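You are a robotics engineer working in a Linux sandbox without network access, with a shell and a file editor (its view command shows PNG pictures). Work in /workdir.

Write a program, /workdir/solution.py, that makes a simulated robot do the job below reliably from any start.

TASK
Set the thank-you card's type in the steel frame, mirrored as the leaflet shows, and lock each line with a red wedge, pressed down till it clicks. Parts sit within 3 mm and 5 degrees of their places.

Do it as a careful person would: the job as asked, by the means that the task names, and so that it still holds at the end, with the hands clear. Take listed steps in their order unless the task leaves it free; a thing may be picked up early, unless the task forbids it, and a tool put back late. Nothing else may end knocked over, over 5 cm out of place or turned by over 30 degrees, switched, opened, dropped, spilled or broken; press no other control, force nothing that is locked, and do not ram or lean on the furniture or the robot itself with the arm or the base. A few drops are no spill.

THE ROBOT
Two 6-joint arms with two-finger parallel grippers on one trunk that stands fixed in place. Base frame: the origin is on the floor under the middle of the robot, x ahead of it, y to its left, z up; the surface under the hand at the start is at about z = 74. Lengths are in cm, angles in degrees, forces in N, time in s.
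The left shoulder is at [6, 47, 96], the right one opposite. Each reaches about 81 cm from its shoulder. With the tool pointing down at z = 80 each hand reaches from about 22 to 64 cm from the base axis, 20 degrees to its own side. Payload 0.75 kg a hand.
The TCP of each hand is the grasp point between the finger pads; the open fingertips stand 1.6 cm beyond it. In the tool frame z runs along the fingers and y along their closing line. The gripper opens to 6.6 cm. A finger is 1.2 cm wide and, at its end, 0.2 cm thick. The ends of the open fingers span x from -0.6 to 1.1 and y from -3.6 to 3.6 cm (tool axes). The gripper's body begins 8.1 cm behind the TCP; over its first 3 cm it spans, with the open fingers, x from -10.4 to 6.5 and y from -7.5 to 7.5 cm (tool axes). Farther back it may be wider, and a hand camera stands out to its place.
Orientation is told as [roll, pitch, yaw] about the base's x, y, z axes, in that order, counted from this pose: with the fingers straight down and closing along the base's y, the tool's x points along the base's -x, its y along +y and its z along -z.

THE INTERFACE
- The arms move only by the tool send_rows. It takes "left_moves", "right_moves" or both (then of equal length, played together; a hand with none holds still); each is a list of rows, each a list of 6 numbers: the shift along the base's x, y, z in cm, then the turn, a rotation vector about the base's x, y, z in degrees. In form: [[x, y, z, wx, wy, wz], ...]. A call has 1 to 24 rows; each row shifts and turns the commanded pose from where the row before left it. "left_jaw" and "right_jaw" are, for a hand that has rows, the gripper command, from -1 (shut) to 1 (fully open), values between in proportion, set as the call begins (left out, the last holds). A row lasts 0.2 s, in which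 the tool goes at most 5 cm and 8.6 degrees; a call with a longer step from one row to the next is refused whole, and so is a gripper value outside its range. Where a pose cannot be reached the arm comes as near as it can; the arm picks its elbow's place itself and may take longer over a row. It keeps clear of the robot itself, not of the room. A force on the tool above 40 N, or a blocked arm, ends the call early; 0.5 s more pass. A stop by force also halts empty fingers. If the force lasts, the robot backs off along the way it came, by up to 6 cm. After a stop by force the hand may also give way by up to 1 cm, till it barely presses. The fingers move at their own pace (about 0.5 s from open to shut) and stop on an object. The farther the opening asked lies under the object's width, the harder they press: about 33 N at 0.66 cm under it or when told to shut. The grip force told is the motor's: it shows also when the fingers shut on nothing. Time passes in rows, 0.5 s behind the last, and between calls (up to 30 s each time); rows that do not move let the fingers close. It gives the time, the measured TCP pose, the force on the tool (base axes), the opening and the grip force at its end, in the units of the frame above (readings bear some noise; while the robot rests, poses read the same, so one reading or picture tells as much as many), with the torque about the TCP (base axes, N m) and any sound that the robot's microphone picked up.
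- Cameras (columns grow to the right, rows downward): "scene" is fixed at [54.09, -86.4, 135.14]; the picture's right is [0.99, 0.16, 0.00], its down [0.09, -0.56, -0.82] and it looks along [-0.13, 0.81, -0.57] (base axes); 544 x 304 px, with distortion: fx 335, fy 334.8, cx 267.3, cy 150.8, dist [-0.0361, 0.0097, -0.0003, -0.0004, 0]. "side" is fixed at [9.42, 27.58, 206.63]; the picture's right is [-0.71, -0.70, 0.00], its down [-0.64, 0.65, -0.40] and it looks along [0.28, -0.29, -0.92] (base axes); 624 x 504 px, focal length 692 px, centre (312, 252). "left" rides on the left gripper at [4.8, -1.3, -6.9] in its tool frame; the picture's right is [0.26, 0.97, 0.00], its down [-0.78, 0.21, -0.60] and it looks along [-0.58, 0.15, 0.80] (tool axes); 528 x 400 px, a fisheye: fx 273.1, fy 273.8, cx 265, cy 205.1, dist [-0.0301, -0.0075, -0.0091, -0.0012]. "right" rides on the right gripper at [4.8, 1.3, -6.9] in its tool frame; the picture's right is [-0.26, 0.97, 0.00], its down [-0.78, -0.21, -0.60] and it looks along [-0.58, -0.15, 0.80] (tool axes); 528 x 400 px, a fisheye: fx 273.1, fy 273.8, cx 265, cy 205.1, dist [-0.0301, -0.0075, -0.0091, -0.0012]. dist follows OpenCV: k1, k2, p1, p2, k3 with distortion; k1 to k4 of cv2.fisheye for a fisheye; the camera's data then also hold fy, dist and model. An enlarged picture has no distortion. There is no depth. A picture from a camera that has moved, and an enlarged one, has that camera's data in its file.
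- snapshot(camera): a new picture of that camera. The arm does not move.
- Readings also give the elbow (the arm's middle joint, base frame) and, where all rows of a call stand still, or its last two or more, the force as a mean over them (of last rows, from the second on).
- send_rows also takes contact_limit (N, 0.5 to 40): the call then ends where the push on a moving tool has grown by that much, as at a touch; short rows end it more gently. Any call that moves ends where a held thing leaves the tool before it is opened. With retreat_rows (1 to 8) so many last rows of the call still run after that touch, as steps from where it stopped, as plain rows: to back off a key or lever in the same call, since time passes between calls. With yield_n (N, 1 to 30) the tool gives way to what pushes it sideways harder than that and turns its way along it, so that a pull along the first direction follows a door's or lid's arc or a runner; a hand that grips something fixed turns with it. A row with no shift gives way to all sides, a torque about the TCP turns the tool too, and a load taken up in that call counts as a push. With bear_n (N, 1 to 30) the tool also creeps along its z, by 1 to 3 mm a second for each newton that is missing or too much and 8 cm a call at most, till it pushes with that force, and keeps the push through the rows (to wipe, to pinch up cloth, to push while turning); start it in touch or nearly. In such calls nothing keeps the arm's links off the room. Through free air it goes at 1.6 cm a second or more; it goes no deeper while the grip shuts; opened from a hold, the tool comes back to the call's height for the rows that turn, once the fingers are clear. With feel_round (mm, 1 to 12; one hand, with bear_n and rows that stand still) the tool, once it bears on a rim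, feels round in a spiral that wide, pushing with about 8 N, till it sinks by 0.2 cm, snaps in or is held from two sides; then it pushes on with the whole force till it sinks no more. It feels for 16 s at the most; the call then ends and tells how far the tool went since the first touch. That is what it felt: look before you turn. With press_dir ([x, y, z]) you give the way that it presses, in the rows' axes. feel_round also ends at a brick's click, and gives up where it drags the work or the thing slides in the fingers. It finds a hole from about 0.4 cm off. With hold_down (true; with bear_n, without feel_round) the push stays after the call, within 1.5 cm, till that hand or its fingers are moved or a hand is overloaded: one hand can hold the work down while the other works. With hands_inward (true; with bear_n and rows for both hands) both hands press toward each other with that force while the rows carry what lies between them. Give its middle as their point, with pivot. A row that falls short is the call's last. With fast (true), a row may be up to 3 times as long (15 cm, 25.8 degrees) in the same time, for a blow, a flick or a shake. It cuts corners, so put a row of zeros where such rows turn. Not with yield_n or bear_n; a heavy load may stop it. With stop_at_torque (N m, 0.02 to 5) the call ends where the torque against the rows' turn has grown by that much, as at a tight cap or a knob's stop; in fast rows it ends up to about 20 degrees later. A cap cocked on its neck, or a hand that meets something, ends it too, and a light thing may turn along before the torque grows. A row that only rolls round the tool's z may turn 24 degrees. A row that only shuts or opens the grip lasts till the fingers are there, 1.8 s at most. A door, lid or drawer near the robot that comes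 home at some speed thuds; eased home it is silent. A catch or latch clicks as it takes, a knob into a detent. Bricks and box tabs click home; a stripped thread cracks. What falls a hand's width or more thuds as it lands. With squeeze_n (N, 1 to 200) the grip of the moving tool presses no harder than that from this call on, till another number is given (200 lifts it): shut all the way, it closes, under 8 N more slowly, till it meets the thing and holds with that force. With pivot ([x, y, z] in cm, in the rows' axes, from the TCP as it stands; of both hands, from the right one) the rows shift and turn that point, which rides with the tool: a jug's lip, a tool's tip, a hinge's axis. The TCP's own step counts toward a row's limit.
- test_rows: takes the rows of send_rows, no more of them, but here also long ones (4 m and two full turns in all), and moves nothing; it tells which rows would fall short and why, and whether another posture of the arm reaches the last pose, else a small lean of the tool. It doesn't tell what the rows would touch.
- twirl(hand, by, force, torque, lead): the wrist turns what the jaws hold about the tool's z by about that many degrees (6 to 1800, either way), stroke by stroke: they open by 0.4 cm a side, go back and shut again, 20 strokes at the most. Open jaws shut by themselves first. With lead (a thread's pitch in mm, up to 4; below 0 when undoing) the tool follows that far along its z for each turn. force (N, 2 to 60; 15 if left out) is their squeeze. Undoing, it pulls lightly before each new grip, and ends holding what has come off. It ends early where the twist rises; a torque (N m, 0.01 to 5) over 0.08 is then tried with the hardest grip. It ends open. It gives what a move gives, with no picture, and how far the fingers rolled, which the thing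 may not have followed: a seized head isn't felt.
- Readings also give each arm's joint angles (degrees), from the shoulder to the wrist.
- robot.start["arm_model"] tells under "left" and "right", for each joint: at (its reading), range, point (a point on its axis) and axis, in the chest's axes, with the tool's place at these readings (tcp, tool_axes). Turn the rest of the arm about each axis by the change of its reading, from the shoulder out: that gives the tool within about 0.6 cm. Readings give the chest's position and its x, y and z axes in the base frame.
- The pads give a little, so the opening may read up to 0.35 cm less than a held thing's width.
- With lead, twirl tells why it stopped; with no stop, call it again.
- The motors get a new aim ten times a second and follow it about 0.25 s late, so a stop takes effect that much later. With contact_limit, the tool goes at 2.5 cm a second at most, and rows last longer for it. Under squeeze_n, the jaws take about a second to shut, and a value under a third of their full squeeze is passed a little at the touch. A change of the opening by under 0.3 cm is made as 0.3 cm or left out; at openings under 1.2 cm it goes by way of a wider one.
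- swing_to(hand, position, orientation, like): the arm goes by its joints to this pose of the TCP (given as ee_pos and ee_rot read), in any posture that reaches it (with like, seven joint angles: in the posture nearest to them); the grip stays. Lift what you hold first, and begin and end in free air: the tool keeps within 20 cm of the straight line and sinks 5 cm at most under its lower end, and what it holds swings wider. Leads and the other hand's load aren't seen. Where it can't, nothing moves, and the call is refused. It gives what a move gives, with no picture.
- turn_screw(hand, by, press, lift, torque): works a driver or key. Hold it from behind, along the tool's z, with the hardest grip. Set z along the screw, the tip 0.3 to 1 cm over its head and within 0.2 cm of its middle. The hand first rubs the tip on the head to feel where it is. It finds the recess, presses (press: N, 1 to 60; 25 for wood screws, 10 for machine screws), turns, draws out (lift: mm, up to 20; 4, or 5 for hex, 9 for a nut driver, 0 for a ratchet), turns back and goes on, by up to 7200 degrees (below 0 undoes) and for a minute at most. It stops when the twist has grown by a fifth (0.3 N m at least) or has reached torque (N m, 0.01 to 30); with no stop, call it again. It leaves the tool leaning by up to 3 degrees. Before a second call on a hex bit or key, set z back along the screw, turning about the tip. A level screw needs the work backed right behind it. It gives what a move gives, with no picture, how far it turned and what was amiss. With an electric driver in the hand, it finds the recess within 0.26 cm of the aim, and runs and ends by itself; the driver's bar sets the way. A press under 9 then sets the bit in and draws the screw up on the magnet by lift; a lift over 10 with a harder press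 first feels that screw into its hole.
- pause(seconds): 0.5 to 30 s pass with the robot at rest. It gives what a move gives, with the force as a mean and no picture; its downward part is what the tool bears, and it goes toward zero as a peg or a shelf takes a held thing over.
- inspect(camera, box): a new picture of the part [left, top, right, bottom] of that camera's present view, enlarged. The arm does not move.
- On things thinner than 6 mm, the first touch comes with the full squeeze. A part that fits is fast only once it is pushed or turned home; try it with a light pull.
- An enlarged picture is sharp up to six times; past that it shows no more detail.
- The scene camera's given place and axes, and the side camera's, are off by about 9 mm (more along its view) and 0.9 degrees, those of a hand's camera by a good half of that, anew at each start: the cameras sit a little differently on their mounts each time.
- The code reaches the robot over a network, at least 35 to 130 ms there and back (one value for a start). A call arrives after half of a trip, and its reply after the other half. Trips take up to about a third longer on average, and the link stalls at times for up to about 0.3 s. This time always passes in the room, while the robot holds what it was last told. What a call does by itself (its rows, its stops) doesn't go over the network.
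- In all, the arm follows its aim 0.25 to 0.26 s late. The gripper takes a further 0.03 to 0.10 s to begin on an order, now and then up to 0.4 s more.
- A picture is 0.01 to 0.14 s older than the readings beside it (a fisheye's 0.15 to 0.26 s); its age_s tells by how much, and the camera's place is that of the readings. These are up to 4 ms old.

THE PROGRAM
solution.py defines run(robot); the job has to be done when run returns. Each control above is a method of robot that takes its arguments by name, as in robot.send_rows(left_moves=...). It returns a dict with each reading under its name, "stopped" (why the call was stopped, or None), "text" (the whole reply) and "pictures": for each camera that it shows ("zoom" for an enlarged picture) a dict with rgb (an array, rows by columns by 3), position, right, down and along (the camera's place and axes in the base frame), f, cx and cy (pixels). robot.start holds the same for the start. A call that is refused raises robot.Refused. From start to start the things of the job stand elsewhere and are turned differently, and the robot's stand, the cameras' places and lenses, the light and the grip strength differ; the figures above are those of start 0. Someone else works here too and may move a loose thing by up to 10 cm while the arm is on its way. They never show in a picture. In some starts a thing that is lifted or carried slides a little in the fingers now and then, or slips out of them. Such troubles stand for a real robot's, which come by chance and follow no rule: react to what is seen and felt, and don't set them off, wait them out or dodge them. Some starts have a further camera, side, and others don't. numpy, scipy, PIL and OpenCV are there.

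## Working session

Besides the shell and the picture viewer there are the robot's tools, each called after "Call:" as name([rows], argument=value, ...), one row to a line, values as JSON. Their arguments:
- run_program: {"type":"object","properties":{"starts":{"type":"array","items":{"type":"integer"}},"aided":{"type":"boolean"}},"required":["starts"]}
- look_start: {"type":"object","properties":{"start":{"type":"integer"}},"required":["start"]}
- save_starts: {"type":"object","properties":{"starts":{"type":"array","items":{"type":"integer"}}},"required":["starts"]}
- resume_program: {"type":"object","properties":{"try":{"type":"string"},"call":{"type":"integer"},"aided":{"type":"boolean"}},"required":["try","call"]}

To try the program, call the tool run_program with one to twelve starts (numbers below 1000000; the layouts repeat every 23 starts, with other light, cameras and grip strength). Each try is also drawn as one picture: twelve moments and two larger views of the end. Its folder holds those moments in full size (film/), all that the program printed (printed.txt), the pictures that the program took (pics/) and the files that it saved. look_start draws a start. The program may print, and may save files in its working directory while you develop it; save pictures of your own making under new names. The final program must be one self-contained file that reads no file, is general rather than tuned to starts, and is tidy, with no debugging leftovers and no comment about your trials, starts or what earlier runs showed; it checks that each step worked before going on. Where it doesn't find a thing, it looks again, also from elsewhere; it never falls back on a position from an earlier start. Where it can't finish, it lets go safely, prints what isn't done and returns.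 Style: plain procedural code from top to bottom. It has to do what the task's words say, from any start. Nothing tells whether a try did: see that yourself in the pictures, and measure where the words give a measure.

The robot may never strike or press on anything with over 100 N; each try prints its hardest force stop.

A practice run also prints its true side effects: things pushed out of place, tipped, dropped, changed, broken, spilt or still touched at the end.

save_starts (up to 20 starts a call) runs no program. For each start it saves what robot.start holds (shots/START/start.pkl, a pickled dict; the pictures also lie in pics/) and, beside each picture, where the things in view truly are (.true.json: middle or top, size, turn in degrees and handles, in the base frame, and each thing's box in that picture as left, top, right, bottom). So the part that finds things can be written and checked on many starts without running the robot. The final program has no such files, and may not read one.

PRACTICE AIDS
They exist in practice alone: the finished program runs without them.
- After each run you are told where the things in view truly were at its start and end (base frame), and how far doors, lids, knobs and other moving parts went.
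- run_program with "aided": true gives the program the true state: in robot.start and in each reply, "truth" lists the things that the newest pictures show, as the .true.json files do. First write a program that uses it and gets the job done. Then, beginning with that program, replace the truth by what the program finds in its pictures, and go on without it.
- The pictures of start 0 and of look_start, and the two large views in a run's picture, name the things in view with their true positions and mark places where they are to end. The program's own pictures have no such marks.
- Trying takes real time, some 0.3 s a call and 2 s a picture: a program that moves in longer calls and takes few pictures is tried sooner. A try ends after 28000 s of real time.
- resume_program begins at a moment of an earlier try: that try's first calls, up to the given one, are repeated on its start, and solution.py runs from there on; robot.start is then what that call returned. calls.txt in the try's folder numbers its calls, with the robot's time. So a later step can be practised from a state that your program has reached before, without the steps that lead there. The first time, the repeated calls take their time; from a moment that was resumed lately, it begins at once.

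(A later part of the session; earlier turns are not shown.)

View /workdir/dev/m.png

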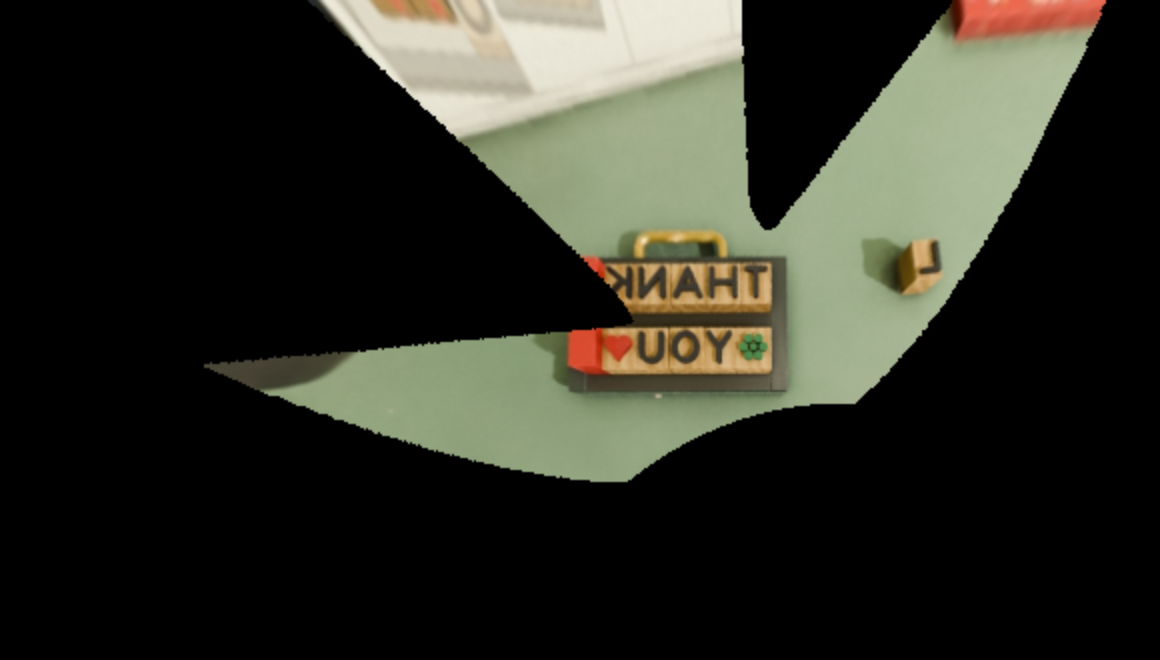

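```bash
cd /workdir; wc -l src/*; cat dev/build.py; cat src/1_geometry.py src/2_shapes.py
```

```text
  111 src/1_geometry.py
  115 src/2_shapes.py
  230 src/3_vision.py
  242 src/4_arms.py
  382 src/5_looking.py
  150 src/6_planning.py
  271 src/7_skills.py
  114 src/8_run.py
 1615 total
import glob,sys,base64,os
s=''.join(open(f).read() for f in sorted(glob.glob('/workdir/src/[0-9]*.py')))
if 'final' in sys.argv: s=''.join(l for l in s.splitlines(True) if not l.rstrip().endswith('#D'))
else:
    s+=open('/workdir/dev/debug_tail.py').read()
    for extra in sys.argv[1:]:
        if extra.endswith('.z'):
            n=int(os.path.basename(extra)[6:-2])
            s+='''
def _run(robot):
    import zlib, base64
    a, w, l, s, lo, r = pickle.loads(zlib.decompress(base64.b64decode(%r)))
    arms.update(a); world.update(w); loose.update(l); seated.update(s); lost.update(lo); DBG["offset"] = %d
    link.update(robot=robot, reading=r, clicked=False)
    work()
    for hand in arms: park(hand)
    print(list(seated), world['amiss'])
'''%(base64.b64encode(open(extra,'rb').read()).decode(),n)
        else: s+='\n'+open(extra).read()
compile(s,'solution','exec');open('/workdir/solution.py','w').write(s);print(len(s.splitlines()),'lines')
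"""Sets the type of the thank-you card in the printing frame and locks each line with a wedge.

The hand cameras are the only eyes: every thing is found by fitting the outline of its shape to
their pictures. Lengths are in cm, angles in degrees, and a pose is a 4 x 4 matrix.
"""
import itertools
from contextlib import suppress
from functools import cache

import cv2
import numpy as np
from numpy.linalg import inv, norm
from scipy.optimize import least_squares
from scipy.spatial.transform import Rotation

# ------------------------------------------------------------------------------ the job

TABLE = 74.0

# A part's axes: x along the line of type, y to the head of its glyph, z up from its foot.
PART_LENGTH = 3.6
BLOCK_HEIGHT, FACE_HEIGHT = 2.06, 2.3
WEDGE_HEIGHT, WEDGE_FOOT, WEDGE_TAPER = 2.8, 1.7, 0.6
WIDTH = {"T": 2.6, "H": 3.0, "A": 3.1, "N": 2.9, "K": 2.8, "flower": 3.0, "Y": 2.8, "O": 3.0,
         "U": 2.7, "heart": 3.0, "L": 2.4, "E": 2.5, "wedge 1": 2.2, "wedge 2": 2.2}
WEDGES = ("wedge 1", "wedge 2")
SYMMETRIC = ("H", "N", "O", "flower") + WEDGES

# The frame's axes: x along the slots to where the lines begin, y to the handle, z up from its foot.
FRAME_LENGTH, FRAME_DEPTH, FRAME_HEIGHT, FLOOR, RAIL = 20.0, 12.55, 1.42, 0.6, 1.6
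SLOT_LENGTH, SLOT_WIDTH = 16.8, 3.68
LINES = {2.84: ("T", "H", "A", "N", "K", "wedge 1"),
         -2.84: ("flower", "Y", "O", "U", "heart", "wedge 2")}

# The mirrored glyphs as seen from above: strokes by their points, and discs as (x, y, radius).
STROKE = 0.23
ARC = np.radians(np.arange(0, 361, 20))
STROKES = {
    "T": [[(-.8, 1.2), (.8, 1.2)], [(0, 1.2), (0, -1.2)]],
    "H": [[(-1, 1.2), (-1, -1.2)], [(1, 1.2), (1, -1.2)], [(-1, 0), (1, 0)]],
    "A": [[(-1.05, -1.2), (0, 1.2), (1.05, -1.2)], [(-.7, -.48), (.7, -.48)]],
    "N": [[(-.95, 1.2), (-.95, -1.2), (.95, 1.2), (.95, -1.2)]],
    "K": [[(.9, 1.2), (.9, -1.2)], [(-.9, 1.2), (.9, -.25)], [(.3, .2), (-.9, -1.2)]],
    "Y": [[(-.9, 1.2), (0, -.05), (.9, 1.2)], [(0, -.05), (0, -1.2)]],
    "O": [[(np.cos(a), 1.2 * np.sin(a)) for a in ARC]],
    "U": [[(.85, 1.2), *((.85 * np.cos(a), -.35 - .85 * np.sin(a)) for a in ARC[:10]), (-.85, 1.2)]],
    "L": [[(.7, 1.2), (.7, -1.2), (-.7, -1.2)]],
    "E": [[(-.75, 1.2), (.75, 1.2), (.75, -1.2), (-.75, -1.2)], [(.75, 0), (-.45, 0)]],
}
DISCS = {
    "flower": [(0, 0, .7), *((.87 * np.cos(a), .87 * np.sin(a), .38) for a in ARC[::3])],
    "heart": [(side * .53 * t, -1.25 + 1.73 * t, .62 * t) for side in (-1, 1) for t in np.linspace(.05, 1, 30)],
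}

# ------------------------------------------------------------------------------ poses


def pose(shift=(0, 0, 0), turn=(0, 0, 0)):
    """The pose with this position and rotation vector."""
    result = np.eye(4)
    result[:3, :3] = cv2.Rodrigues(np.radians(turn, dtype=float))[0]
    result[:3, 3] = shift
    return result


def spin(x=0.0, y=0.0, z=0.0):
    return pose(turn=(x, y, z))


def apply(matrix, points):
    return np.asarray(points) @ matrix[:3, :3].T + matrix[:3, 3]


def difference(new, old):
    """The shift and the rotation vector, both in the outer axes, that lead from old to new."""
    turn = Rotation.from_matrix(new[:3, :3] @ old[:3, :3].T).as_rotvec(degrees=True)
    return np.r_[new[:3, 3] - old[:3, 3], turn]


def moved(old, step):
    """The inverse of difference."""
    result = pose(turn=step[3:]) @ old
    result[:3, 3] = old[:3, 3] + step[:3]
    return result


def raised(old, height):
    return pose((0, 0, height)) @ old


def heading(matrix):
    return np.degrees(np.arctan2(matrix[1, 0] - matrix[0, 1], matrix[0, 0] + matrix[1, 1]))


def lean(matrix):
    return np.degrees(np.arccos(np.clip(matrix[2, 2], -1, 1)))


def level(matrix):
    return pose(matrix[:3, 3], (0, 0, heading(matrix)))


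def distance(a, b):
    """How far two poses lie apart as seen from above."""
    return norm(a[:2, 3] - b[:2, 3])


def on_table(x, y, yaw=0.0):
    return pose((x, y, TABLE), (0, 0, yaw))


# ------------------------------------------------------------------------------ shapes
# A shape is a table of points on its edges. Each row holds the point, the edge's direction, the
# normals of the two faces that meet there, and the mix of colours in which the shape stands out.

WARM, COOL, DARK, PAPER, RED, GREY = range(6)
MIXES = np.float32([[1, -.6, -.4], [-1, .2, .6], [-.5, -.5, 0], [0, -1.5, .7], [.8, -1.2, .4]])


def loft(lower, upper, mix, hollow=False, step=0.25):
    """The edges of the convex body, or hollow, between two rings of corners."""
    lower, upper = np.array(lower, float), np.array(upper, float)
    middle = np.r_[lower, upper].mean(0)

    def normal(a, b, c):
        n = np.cross(b - a, c - a)
        return n / norm(n) * np.sign(n @ (a - middle))

    sides = [normal(lower[i - 1], lower[i], upper[i]) * (-1 if hollow else 1) for i in range(len(lower))]
    edges = [(ring[i - 1], ring[i], normal(*ring[:3]), side)
             for ring in (lower, upper) for i, side in enumerate(sides)]
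    if not hollow:
        edges += [(lower[i - 1], upper[i - 1], sides[i - 1], side) for i, side in enumerate(sides)]
    rows = []
    for a, b, first, second in edges:
        count = max(1, round(norm(b - a) / step))
        for t in (np.arange(count) + .5) / count:
            rows.append([*(a + t * (b - a)), *(b - a) / norm(b - a), *first, *second, mix])
    return np.array(rows)


def rectangle(width, length, z, x=0.0, y=0.0):
    return [(x + i * width / 2, y + j * length / 2, z) for i, j in ((-1, -1), (1, -1), (1, 1), (-1, 1))]


def glyph_picture(name):
    """The glyph at 100 pixels to the cm, with y growing downward."""
    picture = np.zeros((501, 501), np.uint8)
    for line in STROKES.get(name, ()):
        cv2.polylines(picture, [np.int32(np.round(np.array(line) * 100 + 250))], False, 1, round(200 * STROKE))
    for x, y, radius in DISCS.get(name, ()):
        cv2.circle(picture, (round(100 * x + 250), round(100 * y + 250)), round(100 * radius), 1, -1)
    return picture


def glyph_edges(name, step=25):
    picture = glyph_picture(name)
    soft = cv2.GaussianBlur(np.float32(picture), (0, 0), 3)
    down, across = np.gradient(soft)
    rows = []
    for contour in cv2.findContours(picture, cv2.RETR_LIST, cv2.CHAIN_APPROX_NONE)[0]:
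        for u, v in contour[::step, 0]:
            out = -np.array([across[v, u], down[v, u], 0]) / (np.hypot(across[v, u], down[v, u]) + 1e-9)
            for z, up in ((FACE_HEIGHT, 1), (BLOCK_HEIGHT, -1)):
                rows.append([u / 100 - 2.5, v / 100 - 2.5, z, -out[1], out[0], 0, 0, 0, up, *out,
                             RED if name == "heart" else COOL])
    return np.array(rows)


def part_corners(name):
    """The part's two end faces."""
    half, foot = WIDTH[name] / 2, WEDGE_FOOT / 2
    profile = [(half, 0), (half, BLOCK_HEIGHT)]
    if name in WEDGES:
        profile = [(foot, 0), (half, WEDGE_TAPER), (half, WEDGE_HEIGHT)]
    profile += [(-x, z) for x, z in profile[::-1]]
    return [[(x, side * PART_LENGTH / 2, z) for x, z in profile] for side in (-1, 1)]


def finger_corners(opening, side, z):
    """A finger's cross-section in the tool's axes; its tip is at z = 1.6."""
    back = 1.6 - z
    thickness = .18 + .335 * back
    return rectangle(1 + .555 * back, thickness, z, .15 - .075 * back,
                     side * (opening / 2 + .097 * back + thickness / 2))


def placed(shape, where):
    directions = shape[:, 3:12].reshape(-1, 3) @ where[:3, :3].T
    return np.c_[apply(where, shape[:, :3]), directions.reshape(-1, 9), shape[:, 12]]


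def body(name, where):
    return apply(where, np.reshape(part_corners(name), (-1, 3)))


def size_of(name):
    return np.array([WIDTH[name], PART_LENGTH, WEDGE_HEIGHT if name in WEDGES else FACE_HEIGHT])


def middle_of(name):
    return pose((0, 0, size_of(name)[2] / 2))


def underside(name, where):
    """Axes, in the part's own, at the middle of the face that it lies on."""
    face = max(FACES, key=lambda face: (where @ face)[2, 2])
    return middle_of(name) @ face @ pose((0, 0, -abs(face[:3, 2] @ size_of(name)) / 2))


def laid(name, where):
    """The part's pose once it has settled on the table."""
    base = underside(name, where)
    return on_table(*(where @ base)[:2, 3], heading(where @ base)) @ inv(base)


FACES = [spin(), spin(x=90), spin(x=-90), spin(y=90), spin(y=-90), spin(x=180)]
BODIES = {name: loft(*part_corners(name), RED if name in WEDGES else WARM) for name in WIDTH}
GLYPHS = {name: glyph_edges(name) for name in WIDTH if name not in WEDGES}
SHAPES = {name: np.r_[BODIES[name], GLYPHS[name]] if name in GLYPHS else BODIES[name] for name in WIDTH}
TOPS = {name: GLYPHS.get(name, shape[shape[:, 2] > WEDGE_HEIGHT - .7]) for name, shape in BODIES.items()}
FRAME_SHAPE = np.concatenate(
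    [loft(*(rectangle(FRAME_LENGTH, FRAME_DEPTH, z) for z in (FLOOR, FRAME_HEIGHT)), GREY, step=.4)]
    + [loft(*(rectangle(SLOT_LENGTH, SLOT_WIDTH, z, y=y) for z in (FLOOR, FRAME_HEIGHT)), PAPER, True, .4)
       for y in LINES])
```

```bash
cd /workdir; cat src/3_vision.py
```

```text
# ------------------------------------------------------------------------------ fitting outlines
# A view is a hand camera's picture, with "camera" (its pose), "mixes" and "hidden" added.


def project(view, points):
    """The fisheye's pixels for points in the camera's axes."""
    off_axis = np.hypot(points[..., 0], points[..., 1]) + 1e-9
    angle = np.minimum(np.arctan2(off_axis, points[..., 2]), 1.25)
    scale = angle * np.polyval([*view["dist"][::-1], 1], angle ** 2) / off_axis
    return points[..., :2] * scale[..., None] * (view["f"], view["fy"]) + (view["cx"], view["cy"])


def pixels(view, points):
    return project(view, apply(inv(view["camera"]), points))


def sample(image, where, outside=0):
    where = np.float32(where)
    return cv2.remap(image, where[..., 0], where[..., 1], cv2.INTER_LINEAR, borderValue=outside)


def cover(view, corners, margin=3):
    """The pixels that a convex body takes up."""
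    ends = np.reshape(corners, (-1, 3))
    points = np.concatenate([(1 - t) * ends[:, None] + t * ends for t in (0, .25, .5)]).reshape(-1, 3)
    hull = cv2.convexHull(np.int32(np.round(pixels(view, points))))
    mask = cv2.fillConvexPoly(np.zeros(view["rgb"].shape[:2], np.uint8), hull, 1)
    return cv2.dilate(mask, np.ones((2 * margin + 1,) * 2, np.uint8)) > 0


def outline(view, shape, where, hidden):
    """The shape's rows on its visible outline: their points, pixels, outward directions in the
    picture, and how many pixels each goes outward for a shift of the point."""
    camera = view["camera"]
    points = apply(where, shape[:, :3])
    rays = (points - camera[:3, 3]) @ where[:3, :3]
    rows = np.flatnonzero(((shape[:, 6:9] * rays).sum(1) < 0) != ((shape[:, 9:12] * rays).sum(1) < 0))
    nudged = pixels(view, points[rows, None] + 1e-3 * np.r_[np.zeros((1, 3)), np.eye(3)])
    spots, slopes = nudged[:, 0], (nudged[:, 1:] - nudged[:, :1]) * 1e3
    along = np.einsum("ni,nij->nj", shape[rows, 3:6] @ where[:3, :3].T, slopes)
    outward = along[:, ::-1] * (1, -1) / (norm(along, axis=1, keepdims=True) + 1e-9)
    gain = np.einsum("nij,nj->ni", slopes, outward)
    sign = np.sign((gain * ((shape[rows, 6:9] + shape[rows, 9:12]) @ where[:3, :3].T)).sum(1, keepdims=True))
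    u, v = np.clip(np.round(spots).astype(int), 0, np.array(hidden.shape[::-1]) - 1).T
    seen = ~hidden[v, u]
    return rows[seen], points[rows][seen], spots[seen], (outward * sign)[seen], (gain * sign)[seen]


def nearest_edges(view, spots, outward, mix, reach):
    """How far outward of each spot the best edge lies, and how strong it is."""
    steps = np.arange(-reach - 1.5, reach + 1.6, .5)
    each = np.arange(len(spots))
    profile = sample(view["mixes"], spots[:, None] + steps[:, None] * outward[:, None])[each, :, mix]
    drop, steps = profile[:, :-4] - profile[:, 4:], steps[3:-3]
    before, here, after = drop[:, :-2], drop[:, 1:-1], drop[:, 2:]
    peaks = here * ((here >= before) & (here >= after))
    best = np.argmax(np.minimum(peaks, 25 + peaks / 4) * (1 - .5 * (steps / reach) ** 2), 1)
    before, here, after = before[each, best], here[each, best], after[each, best]
    shift = .25 * (before - after) / np.minimum(before - 2 * here + after, -1e-6)
    return steps[best] + np.clip(shift, -.5, .5), peaks[each, best]


def fit(view, shape, guess, doubt, hidden=None, reaches=(8, 6, 4, 3, 2, 2)):
    """The pose near the guess at which the shape's outline lies on the picture's edges, and the
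    share of the outline that does. doubt tells how far each of the six figures may be off."""
    hidden = view["hidden"] if hidden is None else hidden
    stiffness = np.diag(4 / np.square(doubt))
    where = guess
    for reach in reaches:
        rows, points, spots, outward, gain = outline(view, shape, where, hidden)
        if len(rows) < 14:
            return guess, 0.0
        offsets, strength = nearest_edges(view, spots, outward, shape[rows, 12].astype(int), reach)
        slopes = np.c_[gain, np.radians(np.cross(points - where[:3, 3], gain))]
        strayed, step = difference(where, guess), np.zeros(6)
        for spread in (.6, .4, .3, .3):
            weight = np.clip((strength - 3) / 15, 0, 1) / (1 + ((offsets - slopes @ step) / (spread * reach)) ** 2) ** 2
            step = np.linalg.solve(slopes.T @ (slopes * weight[:, None]) + stiffness,
                                   slopes.T @ (weight * offsets) - stiffness @ strayed)
        where = moved(where, step)
    return where, np.mean((strength > 5) / (1 + ((offsets - slopes @ step) / 1.1) ** 4))


def best_fit(view, shape, guesses, doubt, enough=.85, **options):
    """The best fit from several guesses; the first that is good enough ends the search."""
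    best = None, -1
    for guess in guesses:
        best = max(best, fit(view, shape, guess, doubt, **options), key=lambda result: result[1])
        if best[1] >= enough:
            break
    return best


def shape_seen(view, name, where):
    """A part's shape, without its glyph where that is turned away or seen edge on."""
    ray = apply(inv(where), view["camera"][:3, 3]) - (0, 0, FACE_HEIGHT)
    return SHAPES[name] if ray[2] > .25 * norm(ray) else BODIES[name]


def around(guess, *choices):
    """The guess moved by every mix of these choices for the six figures, the nearest first."""
    steps = sorted(itertools.product(*choices, *[(0,)] * (6 - len(choices))), key=np.count_nonzero)
    return [moved(guess, np.array(step, float)) for step in steps]


# ------------------------------------------------------------------------------ finding things

CELL = 0.2
GRID = np.stack(np.meshgrid(np.arange(18, 84, CELL), np.arange(-64, 52, CELL), indexing="ij"), -1)
STANDING = (2, 2, .6, .2, .2, 20)


def ramp(values, low, high):
    return np.clip((values - low) / (high - low), 0, 1)


def colour_maps(view):
    """How much each pixel looks like wood, a wedge, the table and steel."""
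    red, green, blue = np.moveaxis(view["rgb"], 2, 0)
    warmth = (red - green) / (red + 20)
    greenness = (green - np.maximum(red, blue)) / (green + 20)
    return np.stack([ramp(red - blue, 18, 45) * ramp(warmth, .02, .1) * ramp(warmth, .46, .36),
                     ramp(warmth, .36, .46),
                     ramp(greenness, .03, .06) * ramp(green - blue, 6, 14),
                     ramp(green, 115, 85) * ramp(np.abs(red - blue) + np.abs(green - blue), 45, 25)], -1)


def from_above(view, image, height, limit=50):
    """The image laid on the grid at this height over the table; unseen cells are not numbers."""
    points = np.dstack([GRID, np.full(GRID.shape[:2], TABLE + height)])
    rays = points - view["camera"][:3, 3]
    where = pixels(view, points)
    result = sample(image, where)
    steep = -rays[..., 2] > norm(rays[..., :2], axis=2) / np.tan(np.radians(limit))
    result[(sample(np.float32(view["hidden"]), where, 1) > 0) | ~steep] = np.nan
    return result


def stencil(picture, yaw, scale, size):
    """A picture with that many pixels to the cm, turned by yaw and laid on grid cells."""
    offsets = (np.arange(size) - size // 2) * CELL
    points = np.stack(np.meshgrid(offsets, offsets, indexing="ij"), -1) @ spin(z=yaw)[:2, :2]
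    soft = cv2.GaussianBlur(np.float32(picture), (0, 0), scale * CELL / 2.5)
    return sample(soft, points * scale + len(picture) // 2)


def block_stencils():
    """For each block and yaw, the cells of its top and the pattern of bare wood on them."""
    labels, tops, patterns = [], [], []
    for name in GLYPHS:
        glyph = glyph_picture(name)[2::4, 2::4]
        face = np.zeros_like(glyph)
        half = round(12.5 * WIDTH[name]) - 2
        face[20:105, 62 - half:63 + half] = 1
        for yaw in range(0, 180 if name in SYMMETRIC else 360, 10):
            top, wood = stencil(face, yaw, 25, 23).ravel(), 1 - stencil(glyph, yaw, 25, 23).ravel()
            top /= top.sum()
            wood -= top @ wood
            labels.append((name, yaw))
            tops.append(top)
            patterns.append(top * wood / np.sqrt(top @ wood ** 2))
    return labels, np.array(tops).T, np.array(patterns).T


STENCIL_LABELS, STENCIL_TOPS, STENCIL_PATTERNS = block_stencils()


def find_blocks(view, colours):
    """The upright blocks in view, as (score, name, pose)."""
    light = np.minimum(.8 * view["rgb"][..., 0], view["rgb"][..., 1]) * (.3 + .7 * colours[..., 0])
    above = from_above(view, np.dstack([colours[..., :2], light]), FACE_HEIGHT - .05)
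    whole = cv2.erode(np.uint8(~np.isnan(above[..., 0])), np.ones((15, 15), np.uint8), borderValue=0) > 0
    above = np.nan_to_num(above)
    cells = np.argwhere(whole & (cv2.blur(above[..., 0], (13, 13)) > .3))
    windows = np.lib.stride_tricks.sliding_window_view(np.pad(above[..., 2], 11), (23, 23))
    windows = windows[cells[:, 0], cells[:, 1]].reshape(len(cells), 23 * 23)
    spread = np.sqrt(np.maximum(windows ** 2 @ STENCIL_TOPS - (windows @ STENCIL_TOPS) ** 2, 100))
    scores = windows @ STENCIL_PATTERNS / spread
    red_middle = cv2.blur(above[..., 1], (5, 5))[cells[:, 0], cells[:, 1]] > .35
    scores *= red_middle[:, None] == [name == "heart" for name, _ in STENCIL_LABELS]
    found = []
    while len(cells) and scores.max() > .62:
        near = norm(cells - cells[scores.max(1).argmax()], axis=1) * CELL
        local, tried = scores[near < .9], {}
        for index in np.argsort(-local.max(0))[:12]:
            name, yaw = STENCIL_LABELS[index]
            alike = any(name == other and abs((yaw - at + 180) % 360 - 180) < 25 for other, at in tried)
            if len(tried) < 4 and not alike:
                spot = GRID[tuple(cells[near < .9][local[:, index].argmax()])]
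                where, share = fit(view, SHAPES[name], on_table(*spot, yaw), STANDING, reaches=(4, 3, 3, 2, 2))
                tried[name, yaw] = share, local[:, index].max(), name, where
        share, match, name, where = max(tried.values(), key=lambda entry: entry[0] + entry[1])
        if share > .65 and share + match > 1.45:
            found.append((share + match, name, where))
        cells, scores = cells[near > 2], scores[near > 2]
    return found


def find_wedges(view, colours):
    """The upright wedges in view, as (score, name, pose); the two are alike."""
    red = from_above(view, np.ascontiguousarray(colours[..., 1]), WEDGE_HEIGHT / 2)
    count, _, stats, middles = cv2.connectedComponentsWithStats(np.uint8(np.nan_to_num(red) > .5))
    found = []
    for area, (j, i) in zip(stats[1:, 4] * CELL ** 2, middles[1:]):
        if 5.5 < area < 28:
            guesses = [on_table(*GRID[round(i), round(j)], yaw) for yaw in range(0, 180, 20)]
            where, share = best_fit(view, SHAPES[WEDGES[0]], guesses, STANDING, enough=.95)
            if share > .75:
                found.append((share, WEDGES[0], where))
    return found


def spot_frame(view):
    """Guesses at the frame's pose from one picture alone."""
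    above = np.nan_to_num(from_above(view, colour_maps(view), FRAME_HEIGHT, 60))
    steel = cv2.resize(above[..., 3] - .5 * above[..., 2], None, fx=.5, fy=.5, interpolation=cv2.INTER_AREA)
    plan = np.zeros((301, 301), np.float32)
    for depth, length, y, value in ((FRAME_DEPTH + 3, FRAME_LENGTH + 3, 0, -1), (FRAME_DEPTH, FRAME_LENGTH, 0, 1),
                                    *((SLOT_WIDTH, SLOT_LENGTH, y, -.5) for y in LINES)):
        cv2.fillConvexPoly(plan, np.int32(np.array(rectangle(length, depth, 0, y=y))[:, :2] * 10 + 150), value)
    matches = {yaw: cv2.filter2D(steel, -1, stencil(plan, yaw, 20, 73)) for yaw in range(-180, 0, 6)}
    yaw = max(matches, key=lambda key: matches[key].max())
    i, j = np.unravel_index(matches[yaw].argmax(), steel.shape)
    return around(on_table(*GRID[2 * i, 2 * j], yaw), (0, .8, -.8), (0, .8, -.8), (0, 1.5, -1.5))


def find_frame(view):
    return best_fit(view, FRAME_SHAPE, spot_frame(view), (2, 2, 2, 4, 4, 6), reaches=(10, 8, 6, 5, 4, 3, 2, 2))
```

```bash
cd /workdir; cat src/4_arms.py
```

```text
# ------------------------------------------------------------------------------ the arms

SHOULDER = {"left": np.array([6, 47, 96.0]), "right": np.array([6, -47, 96.0])}
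UPPER_ARM, UPPER_ARM_BEND, FOREARM, WRIST_TO_TCP = 30.594, 11.31, 30.0, 20.0
JOINT_LOW = np.array([-120, -40, 14, -120, 8, -168])
JOINT_HIGH = np.array([120, 68.5, 150, 120, 120, 168])
# How far each joint trails its command because of friction.
JOINT_TRAIL = np.array([.25, .75, .33, .1, .15, .33])
# How hard each joint pushes back when it is held off its command, in N m per degree.
JOINT_STIFFNESS = np.array([2, 4.4, 4.2, 1, 1.8, .16])
FULL_OPENING = 6.6
# The arms stand on a platform behind the table: its front and its top.
PLATFORM_X, PLATFORM_Z = 17.3, 84

link = {}      # the robot and its newest readings
arms = {}      # per hand: its calibration, its camera's mount and colour, what it holds
world = {}     # where the frame is and was, and where the table is bare
loose = {}     # the poses of the parts that lie about
lost = {}      # where the parts last were that have fallen or gone from their place
seated = {}    # the poses, in the frame's axes, of the parts that are set


class Trouble(Exception):
    """A step did not work."""


def forward(hand, q):
    turned = pose(SHOULDER[hand], (0, 0, q[0]))
    elbow = apply(turned @ spin(y=q[1] + UPPER_ARM_BEND), (0, 0, UPPER_ARM))
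    forearm = pose(elbow) @ spin(z=q[0]) @ spin(y=q[1] + q[2]) @ pose((0, 0, FOREARM), (0, 0, q[3]))
    return forearm @ spin(y=q[4]) @ pose((0, 0, WRIST_TO_TCP), (0, 0, q[5]))


def backward(hand, tool):
    """The joint angles for this pose; out of reach, those of the stretched arm."""
    wrist = apply(tool, (0, 0, -WRIST_TO_TCP)) - SHOULDER[hand]
    span = norm(wrist)
    base, slope = np.degrees([np.arctan2(wrist[1], wrist[0]), np.arccos(wrist[2] / span)])
    upper, fore = (np.degrees(np.arccos(min(1, (a * a + span * span - b * b) / (2 * a * span))))
                   for a, b in ((UPPER_ARM, FOREARM), (FOREARM, UPPER_ARM)))
    shoulder = slope - upper - UPPER_ARM_BEND
    rest = (spin(z=base) @ spin(y=slope + fore)).T @ tool
    turns = np.arctan2(rest[1, 2], rest[0, 2]), np.radians(lean(rest)), np.arctan2(rest[2, 1], -rest[2, 0])
    return np.array([base, shoulder, slope + fore - shoulder, *np.degrees(turns)])


def true_tool(hand, q, errors=None):
    """Where the tool truly is at these readings. errors: six joint offsets, the arm's shift,
    and the fingers' shift and turn on the wrist."""
    errors = arms[hand]["errors"] if errors is None else errors
    return pose(errors[6:9]) @ forward(hand, q + errors[:6]) @ pose(errors[9:12], errors[12:])


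def joints_for(hand, tool):
    """The inverse of true_tool."""
    errors = arms[hand]["errors"]
    return backward(hand, pose(-errors[6:9]) @ tool @ inv(pose(errors[9:12], errors[12:]))) - errors[:6]


@cache
def hand_points(hand, opening):
    """Spheres that outline the hand, in the tool's axes: middles and radii."""
    side = 1 if hand == "right" else -1
    spheres = [(*corner, 0) for z in (1.6, .7, -.4, -1.8, -3.4, -5) for finger in (-1, 1)
               for corner in finger_corners(opening, finger, z)]
    spheres += [(x, y, -8.1, .4) for x in (-3, 3) for y in (-7.5, -4, 0, 4, 7.5)]
    spheres += [(x, y, z, .4) for x, z in ((-7, -8.1), (-10.4, -8.1), (-10.4, -11)) for y in (-3, 0, 3)]
    spheres += [(5.5, 1.4 * side, -7.9, 1.9), (4.5, side, -11, 2.5), (0, 0, -14, 4)]
    return np.array(spheres)[:, :3], np.array(spheres)[:, 3]


def strain(hand, tool):
    """Nothing for an easy pose, more near the joints' limits or the platform, infinite beyond."""
    q = joints_for(hand, tool)
    points, radii = hand_points(hand, FULL_OPENING)
    room = (norm(np.maximum(apply(tool, points)[:, ::2] - (PLATFORM_X, PLATFORM_Z), 0), axis=1) - radii).min()
    if (q < JOINT_LOW).any() or (q > JOINT_HIGH).any() or room < 1.2:
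        return np.inf
    return max(0, q[1] - 60) / 6 + max(0, abs(q[5]) - 155) / 10 + max(0, abs(q[3]) - 60) / 30 + max(0, 3 - room)


def read_tool(hand):
    reading = link["reading"]
    tool = pose(reading[hand + "_ee_pos"])
    tool[:3, :3] = Rotation.from_euler("xyz", reading[hand + "_ee_rot"], degrees=True).as_matrix()
    return tool @ spin(y=180)


def joints_now(hand):
    return backward(hand, read_tool(hand))


def tool_now(hand):
    return true_tool(hand, joints_now(hand))


def opening_now(hand):
    return link["reading"][hand + "_gripper_width"]


def note(reading):
    """Keeps the newest readings, and whether a click was heard."""
    link["reading"] = reading
    link["clicked"] |= any(sound in str(reading.get("heard")) for sound in ("snap", "click"))
    if reading.get("heard"): say("HEARD", reading["heard"])  #D
    if "out of reach" in reading["text"] or "leant" in reading["text"]: say("REACH", [l for l in reading["text"].splitlines() if "reach" in l or "leant" in l])  #D


def send(hand, rows, **options):
    for first in range(0, len(rows), 24):
        chunk = [[float(value) for value in row] for row in rows[first:first + 24]]
        try:
            note(link["robot"].send_rows(**{hand + "_moves": chunk}, **options))
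            stopped = link["reading"]["stopped"]
        except link["robot"].Refused as refusal:
            stopped = refusal
        if stopped:
            arms[hand].update(aim=joints_now(hand), trail=np.zeros(6))
            raise Trouble(f"the {hand} arm was stopped ({stopped})")


def follow(hand, path, touching=False, rest=0, **options):
    """Goes through these joint angles, leading each joint by what it trails.

    In free air the arm is then taken to be where it reads, so the next move makes up for what
    this one missed. While touching, the aim is kept, and what lies between them is a push."""
    arm = arms[hand]
    rows = []
    for q in path:
        before = forward(hand, arm["aim"] + JOINT_TRAIL * arm["trail"])
        arm.update(trail=np.clip(arm["trail"] + (q - arm["aim"]) / .1, -1, 1), aim=q)
        step = difference(forward(hand, q + JOINT_TRAIL * arm["trail"]), before)
        count = int(max(norm(step[:3]) / 4.9, norm(step[3:]) / 8.5)) + 1
        rows += [step / count] * count
    send(hand, rows + [np.zeros(6)] * rest, **options)
    if not touching:
        arm["aim"] = joints_now(hand)


def straight(hand, goals, pace=1.5):
    """Joint angles along straight lines through these poses, pace cm apart."""
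    path, last = [], true_tool(hand, arms[hand]["aim"])
    for goal in goals:
        step = difference(goal, last)
        count = int(max(norm(step[:3]) / pace, norm(step[3:]) / (4 * pace))) + 1
        path += [joints_for(hand, moved(last, step * (k + 1) / count)) for k in range(count)]
        last = goal
    return path


def glide(hand, *goals, pace=1.5, **options):
    follow(hand, straight(hand, goals, pace), **options)


def settle(hand, goal, within=.2, degrees=.7, tries=4):
    """Corrects the tool's pose in small steps, and tells how far off it stays."""
    for _ in range(tries):
        miss = difference(goal, tool_now(hand))
        if norm(miss[:3]) < within and norm(miss[3:]) < degrees:
            break
        glide(hand, goal, rest=1)
    return norm(difference(goal, tool_now(hand))[:3])


def bearing_on(hand, q, force):
    """The aim with which the fingertips, held at these joint angles, push with this force."""
    tips = [apply(true_tool(hand, q + nudge), (.15, 0, 1.6)) for nudge in .01 * np.r_[np.zeros((1, 6)), np.eye(6)]]
    return q + np.degrees((np.array(tips[1:]) - tips[0]) @ force) / JOINT_STIFFNESS


def bear(hand, tool, force):
    start, end = arms[hand]["aim"], bearing_on(hand, joints_for(hand, tool), force)
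    follow(hand, [start + share * (end - start) for share in (.34, .67, 1)], touching=True)


def relax(hand):
    """Takes the push away without moving."""
    arm = arms[hand]
    step = difference(read_tool(hand), forward(hand, arm["aim"] + JOINT_TRAIL * arm["trail"]))
    send(hand, [step / 2] * 2)
    arm.update(aim=joints_now(hand), trail=np.zeros(6))


def jaw(hand, opening):
    """The option of send_rows that opens the fingers this wide."""
    arms[hand]["opening"] = opening
    return {hand + "_jaw": float(np.clip(2 * opening / FULL_OPENING - 1, -1, 1))}


def shut(hand):
    """Shuts the fingers, and tells how wide the thing between them is."""
    send(hand, [np.zeros(6)] * 3, **{hand + "_jaw": -1.0})
    return opening_now(hand)


def let_go(hand):
    """Opens the fingers as wide as they were before, and lifts them clear."""
    relax(hand)
    send(hand, [np.zeros(6)] * 3, **jaw(hand, arms[hand]["opening"]))
    arms[hand]["held"] = None
    glide(hand, raised(tool_now(hand), 4), pace=1)


def lowest(hand, tool):
    """How high the hand and what it holds are over the table, or over the platform's margin."""
    points, radii = hand_points(hand, FULL_OPENING)
    points = apply(tool, points) - radii[:, None]
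    if arms[hand]["held"]:
        name, grip = arms[hand]["held"]
        points = np.r_[points, body(name, tool @ grip)]
    return (points[:, 2] - np.interp(points[:, 0] - PLATFORM_X, (1, 3), (PLATFORM_Z - 3, TABLE))).min()


def travel(hand, goal, **options):
    """Crosses to the goal, with the other arm out of the way."""
    other = "left" if hand == "right" else "right"
    if not arms[other]["parked"]:
        park(other)
    arms[hand]["parked"] = False
    cross(hand, goal, **options)


def cross(hand, goal, **options):
    """Goes up, over everything on the table, and down to the goal."""
    def clear(tool):
        return raised(tool, max(0, 5.1 - lowest(hand, tool)))

    start = true_tool(hand, arms[hand]["aim"])
    path = straight(hand, [clear(start)])
    first, last = path[-1], joints_for(hand, clear(goal))
    pace = 3 if arms[hand]["held"] else 4
    count = int(max(distance(start, goal) / pace, np.abs(last - first).max() / 7)) + 2
    for share in np.linspace(0, 1, count + 1)[1:]:
        path.append(joints_for(hand, clear(true_tool(hand, first + share * (last - first)))))
    follow(hand, path + [(path[-1] + joints_for(hand, goal)) / 2, joints_for(hand, goal)], **options)


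def park(hand):
    cross(hand, pose((36, SHOULDER[hand][1] * .85, TABLE + 20), (0, 180, 0)))
    arms[hand]["parked"] = True
```

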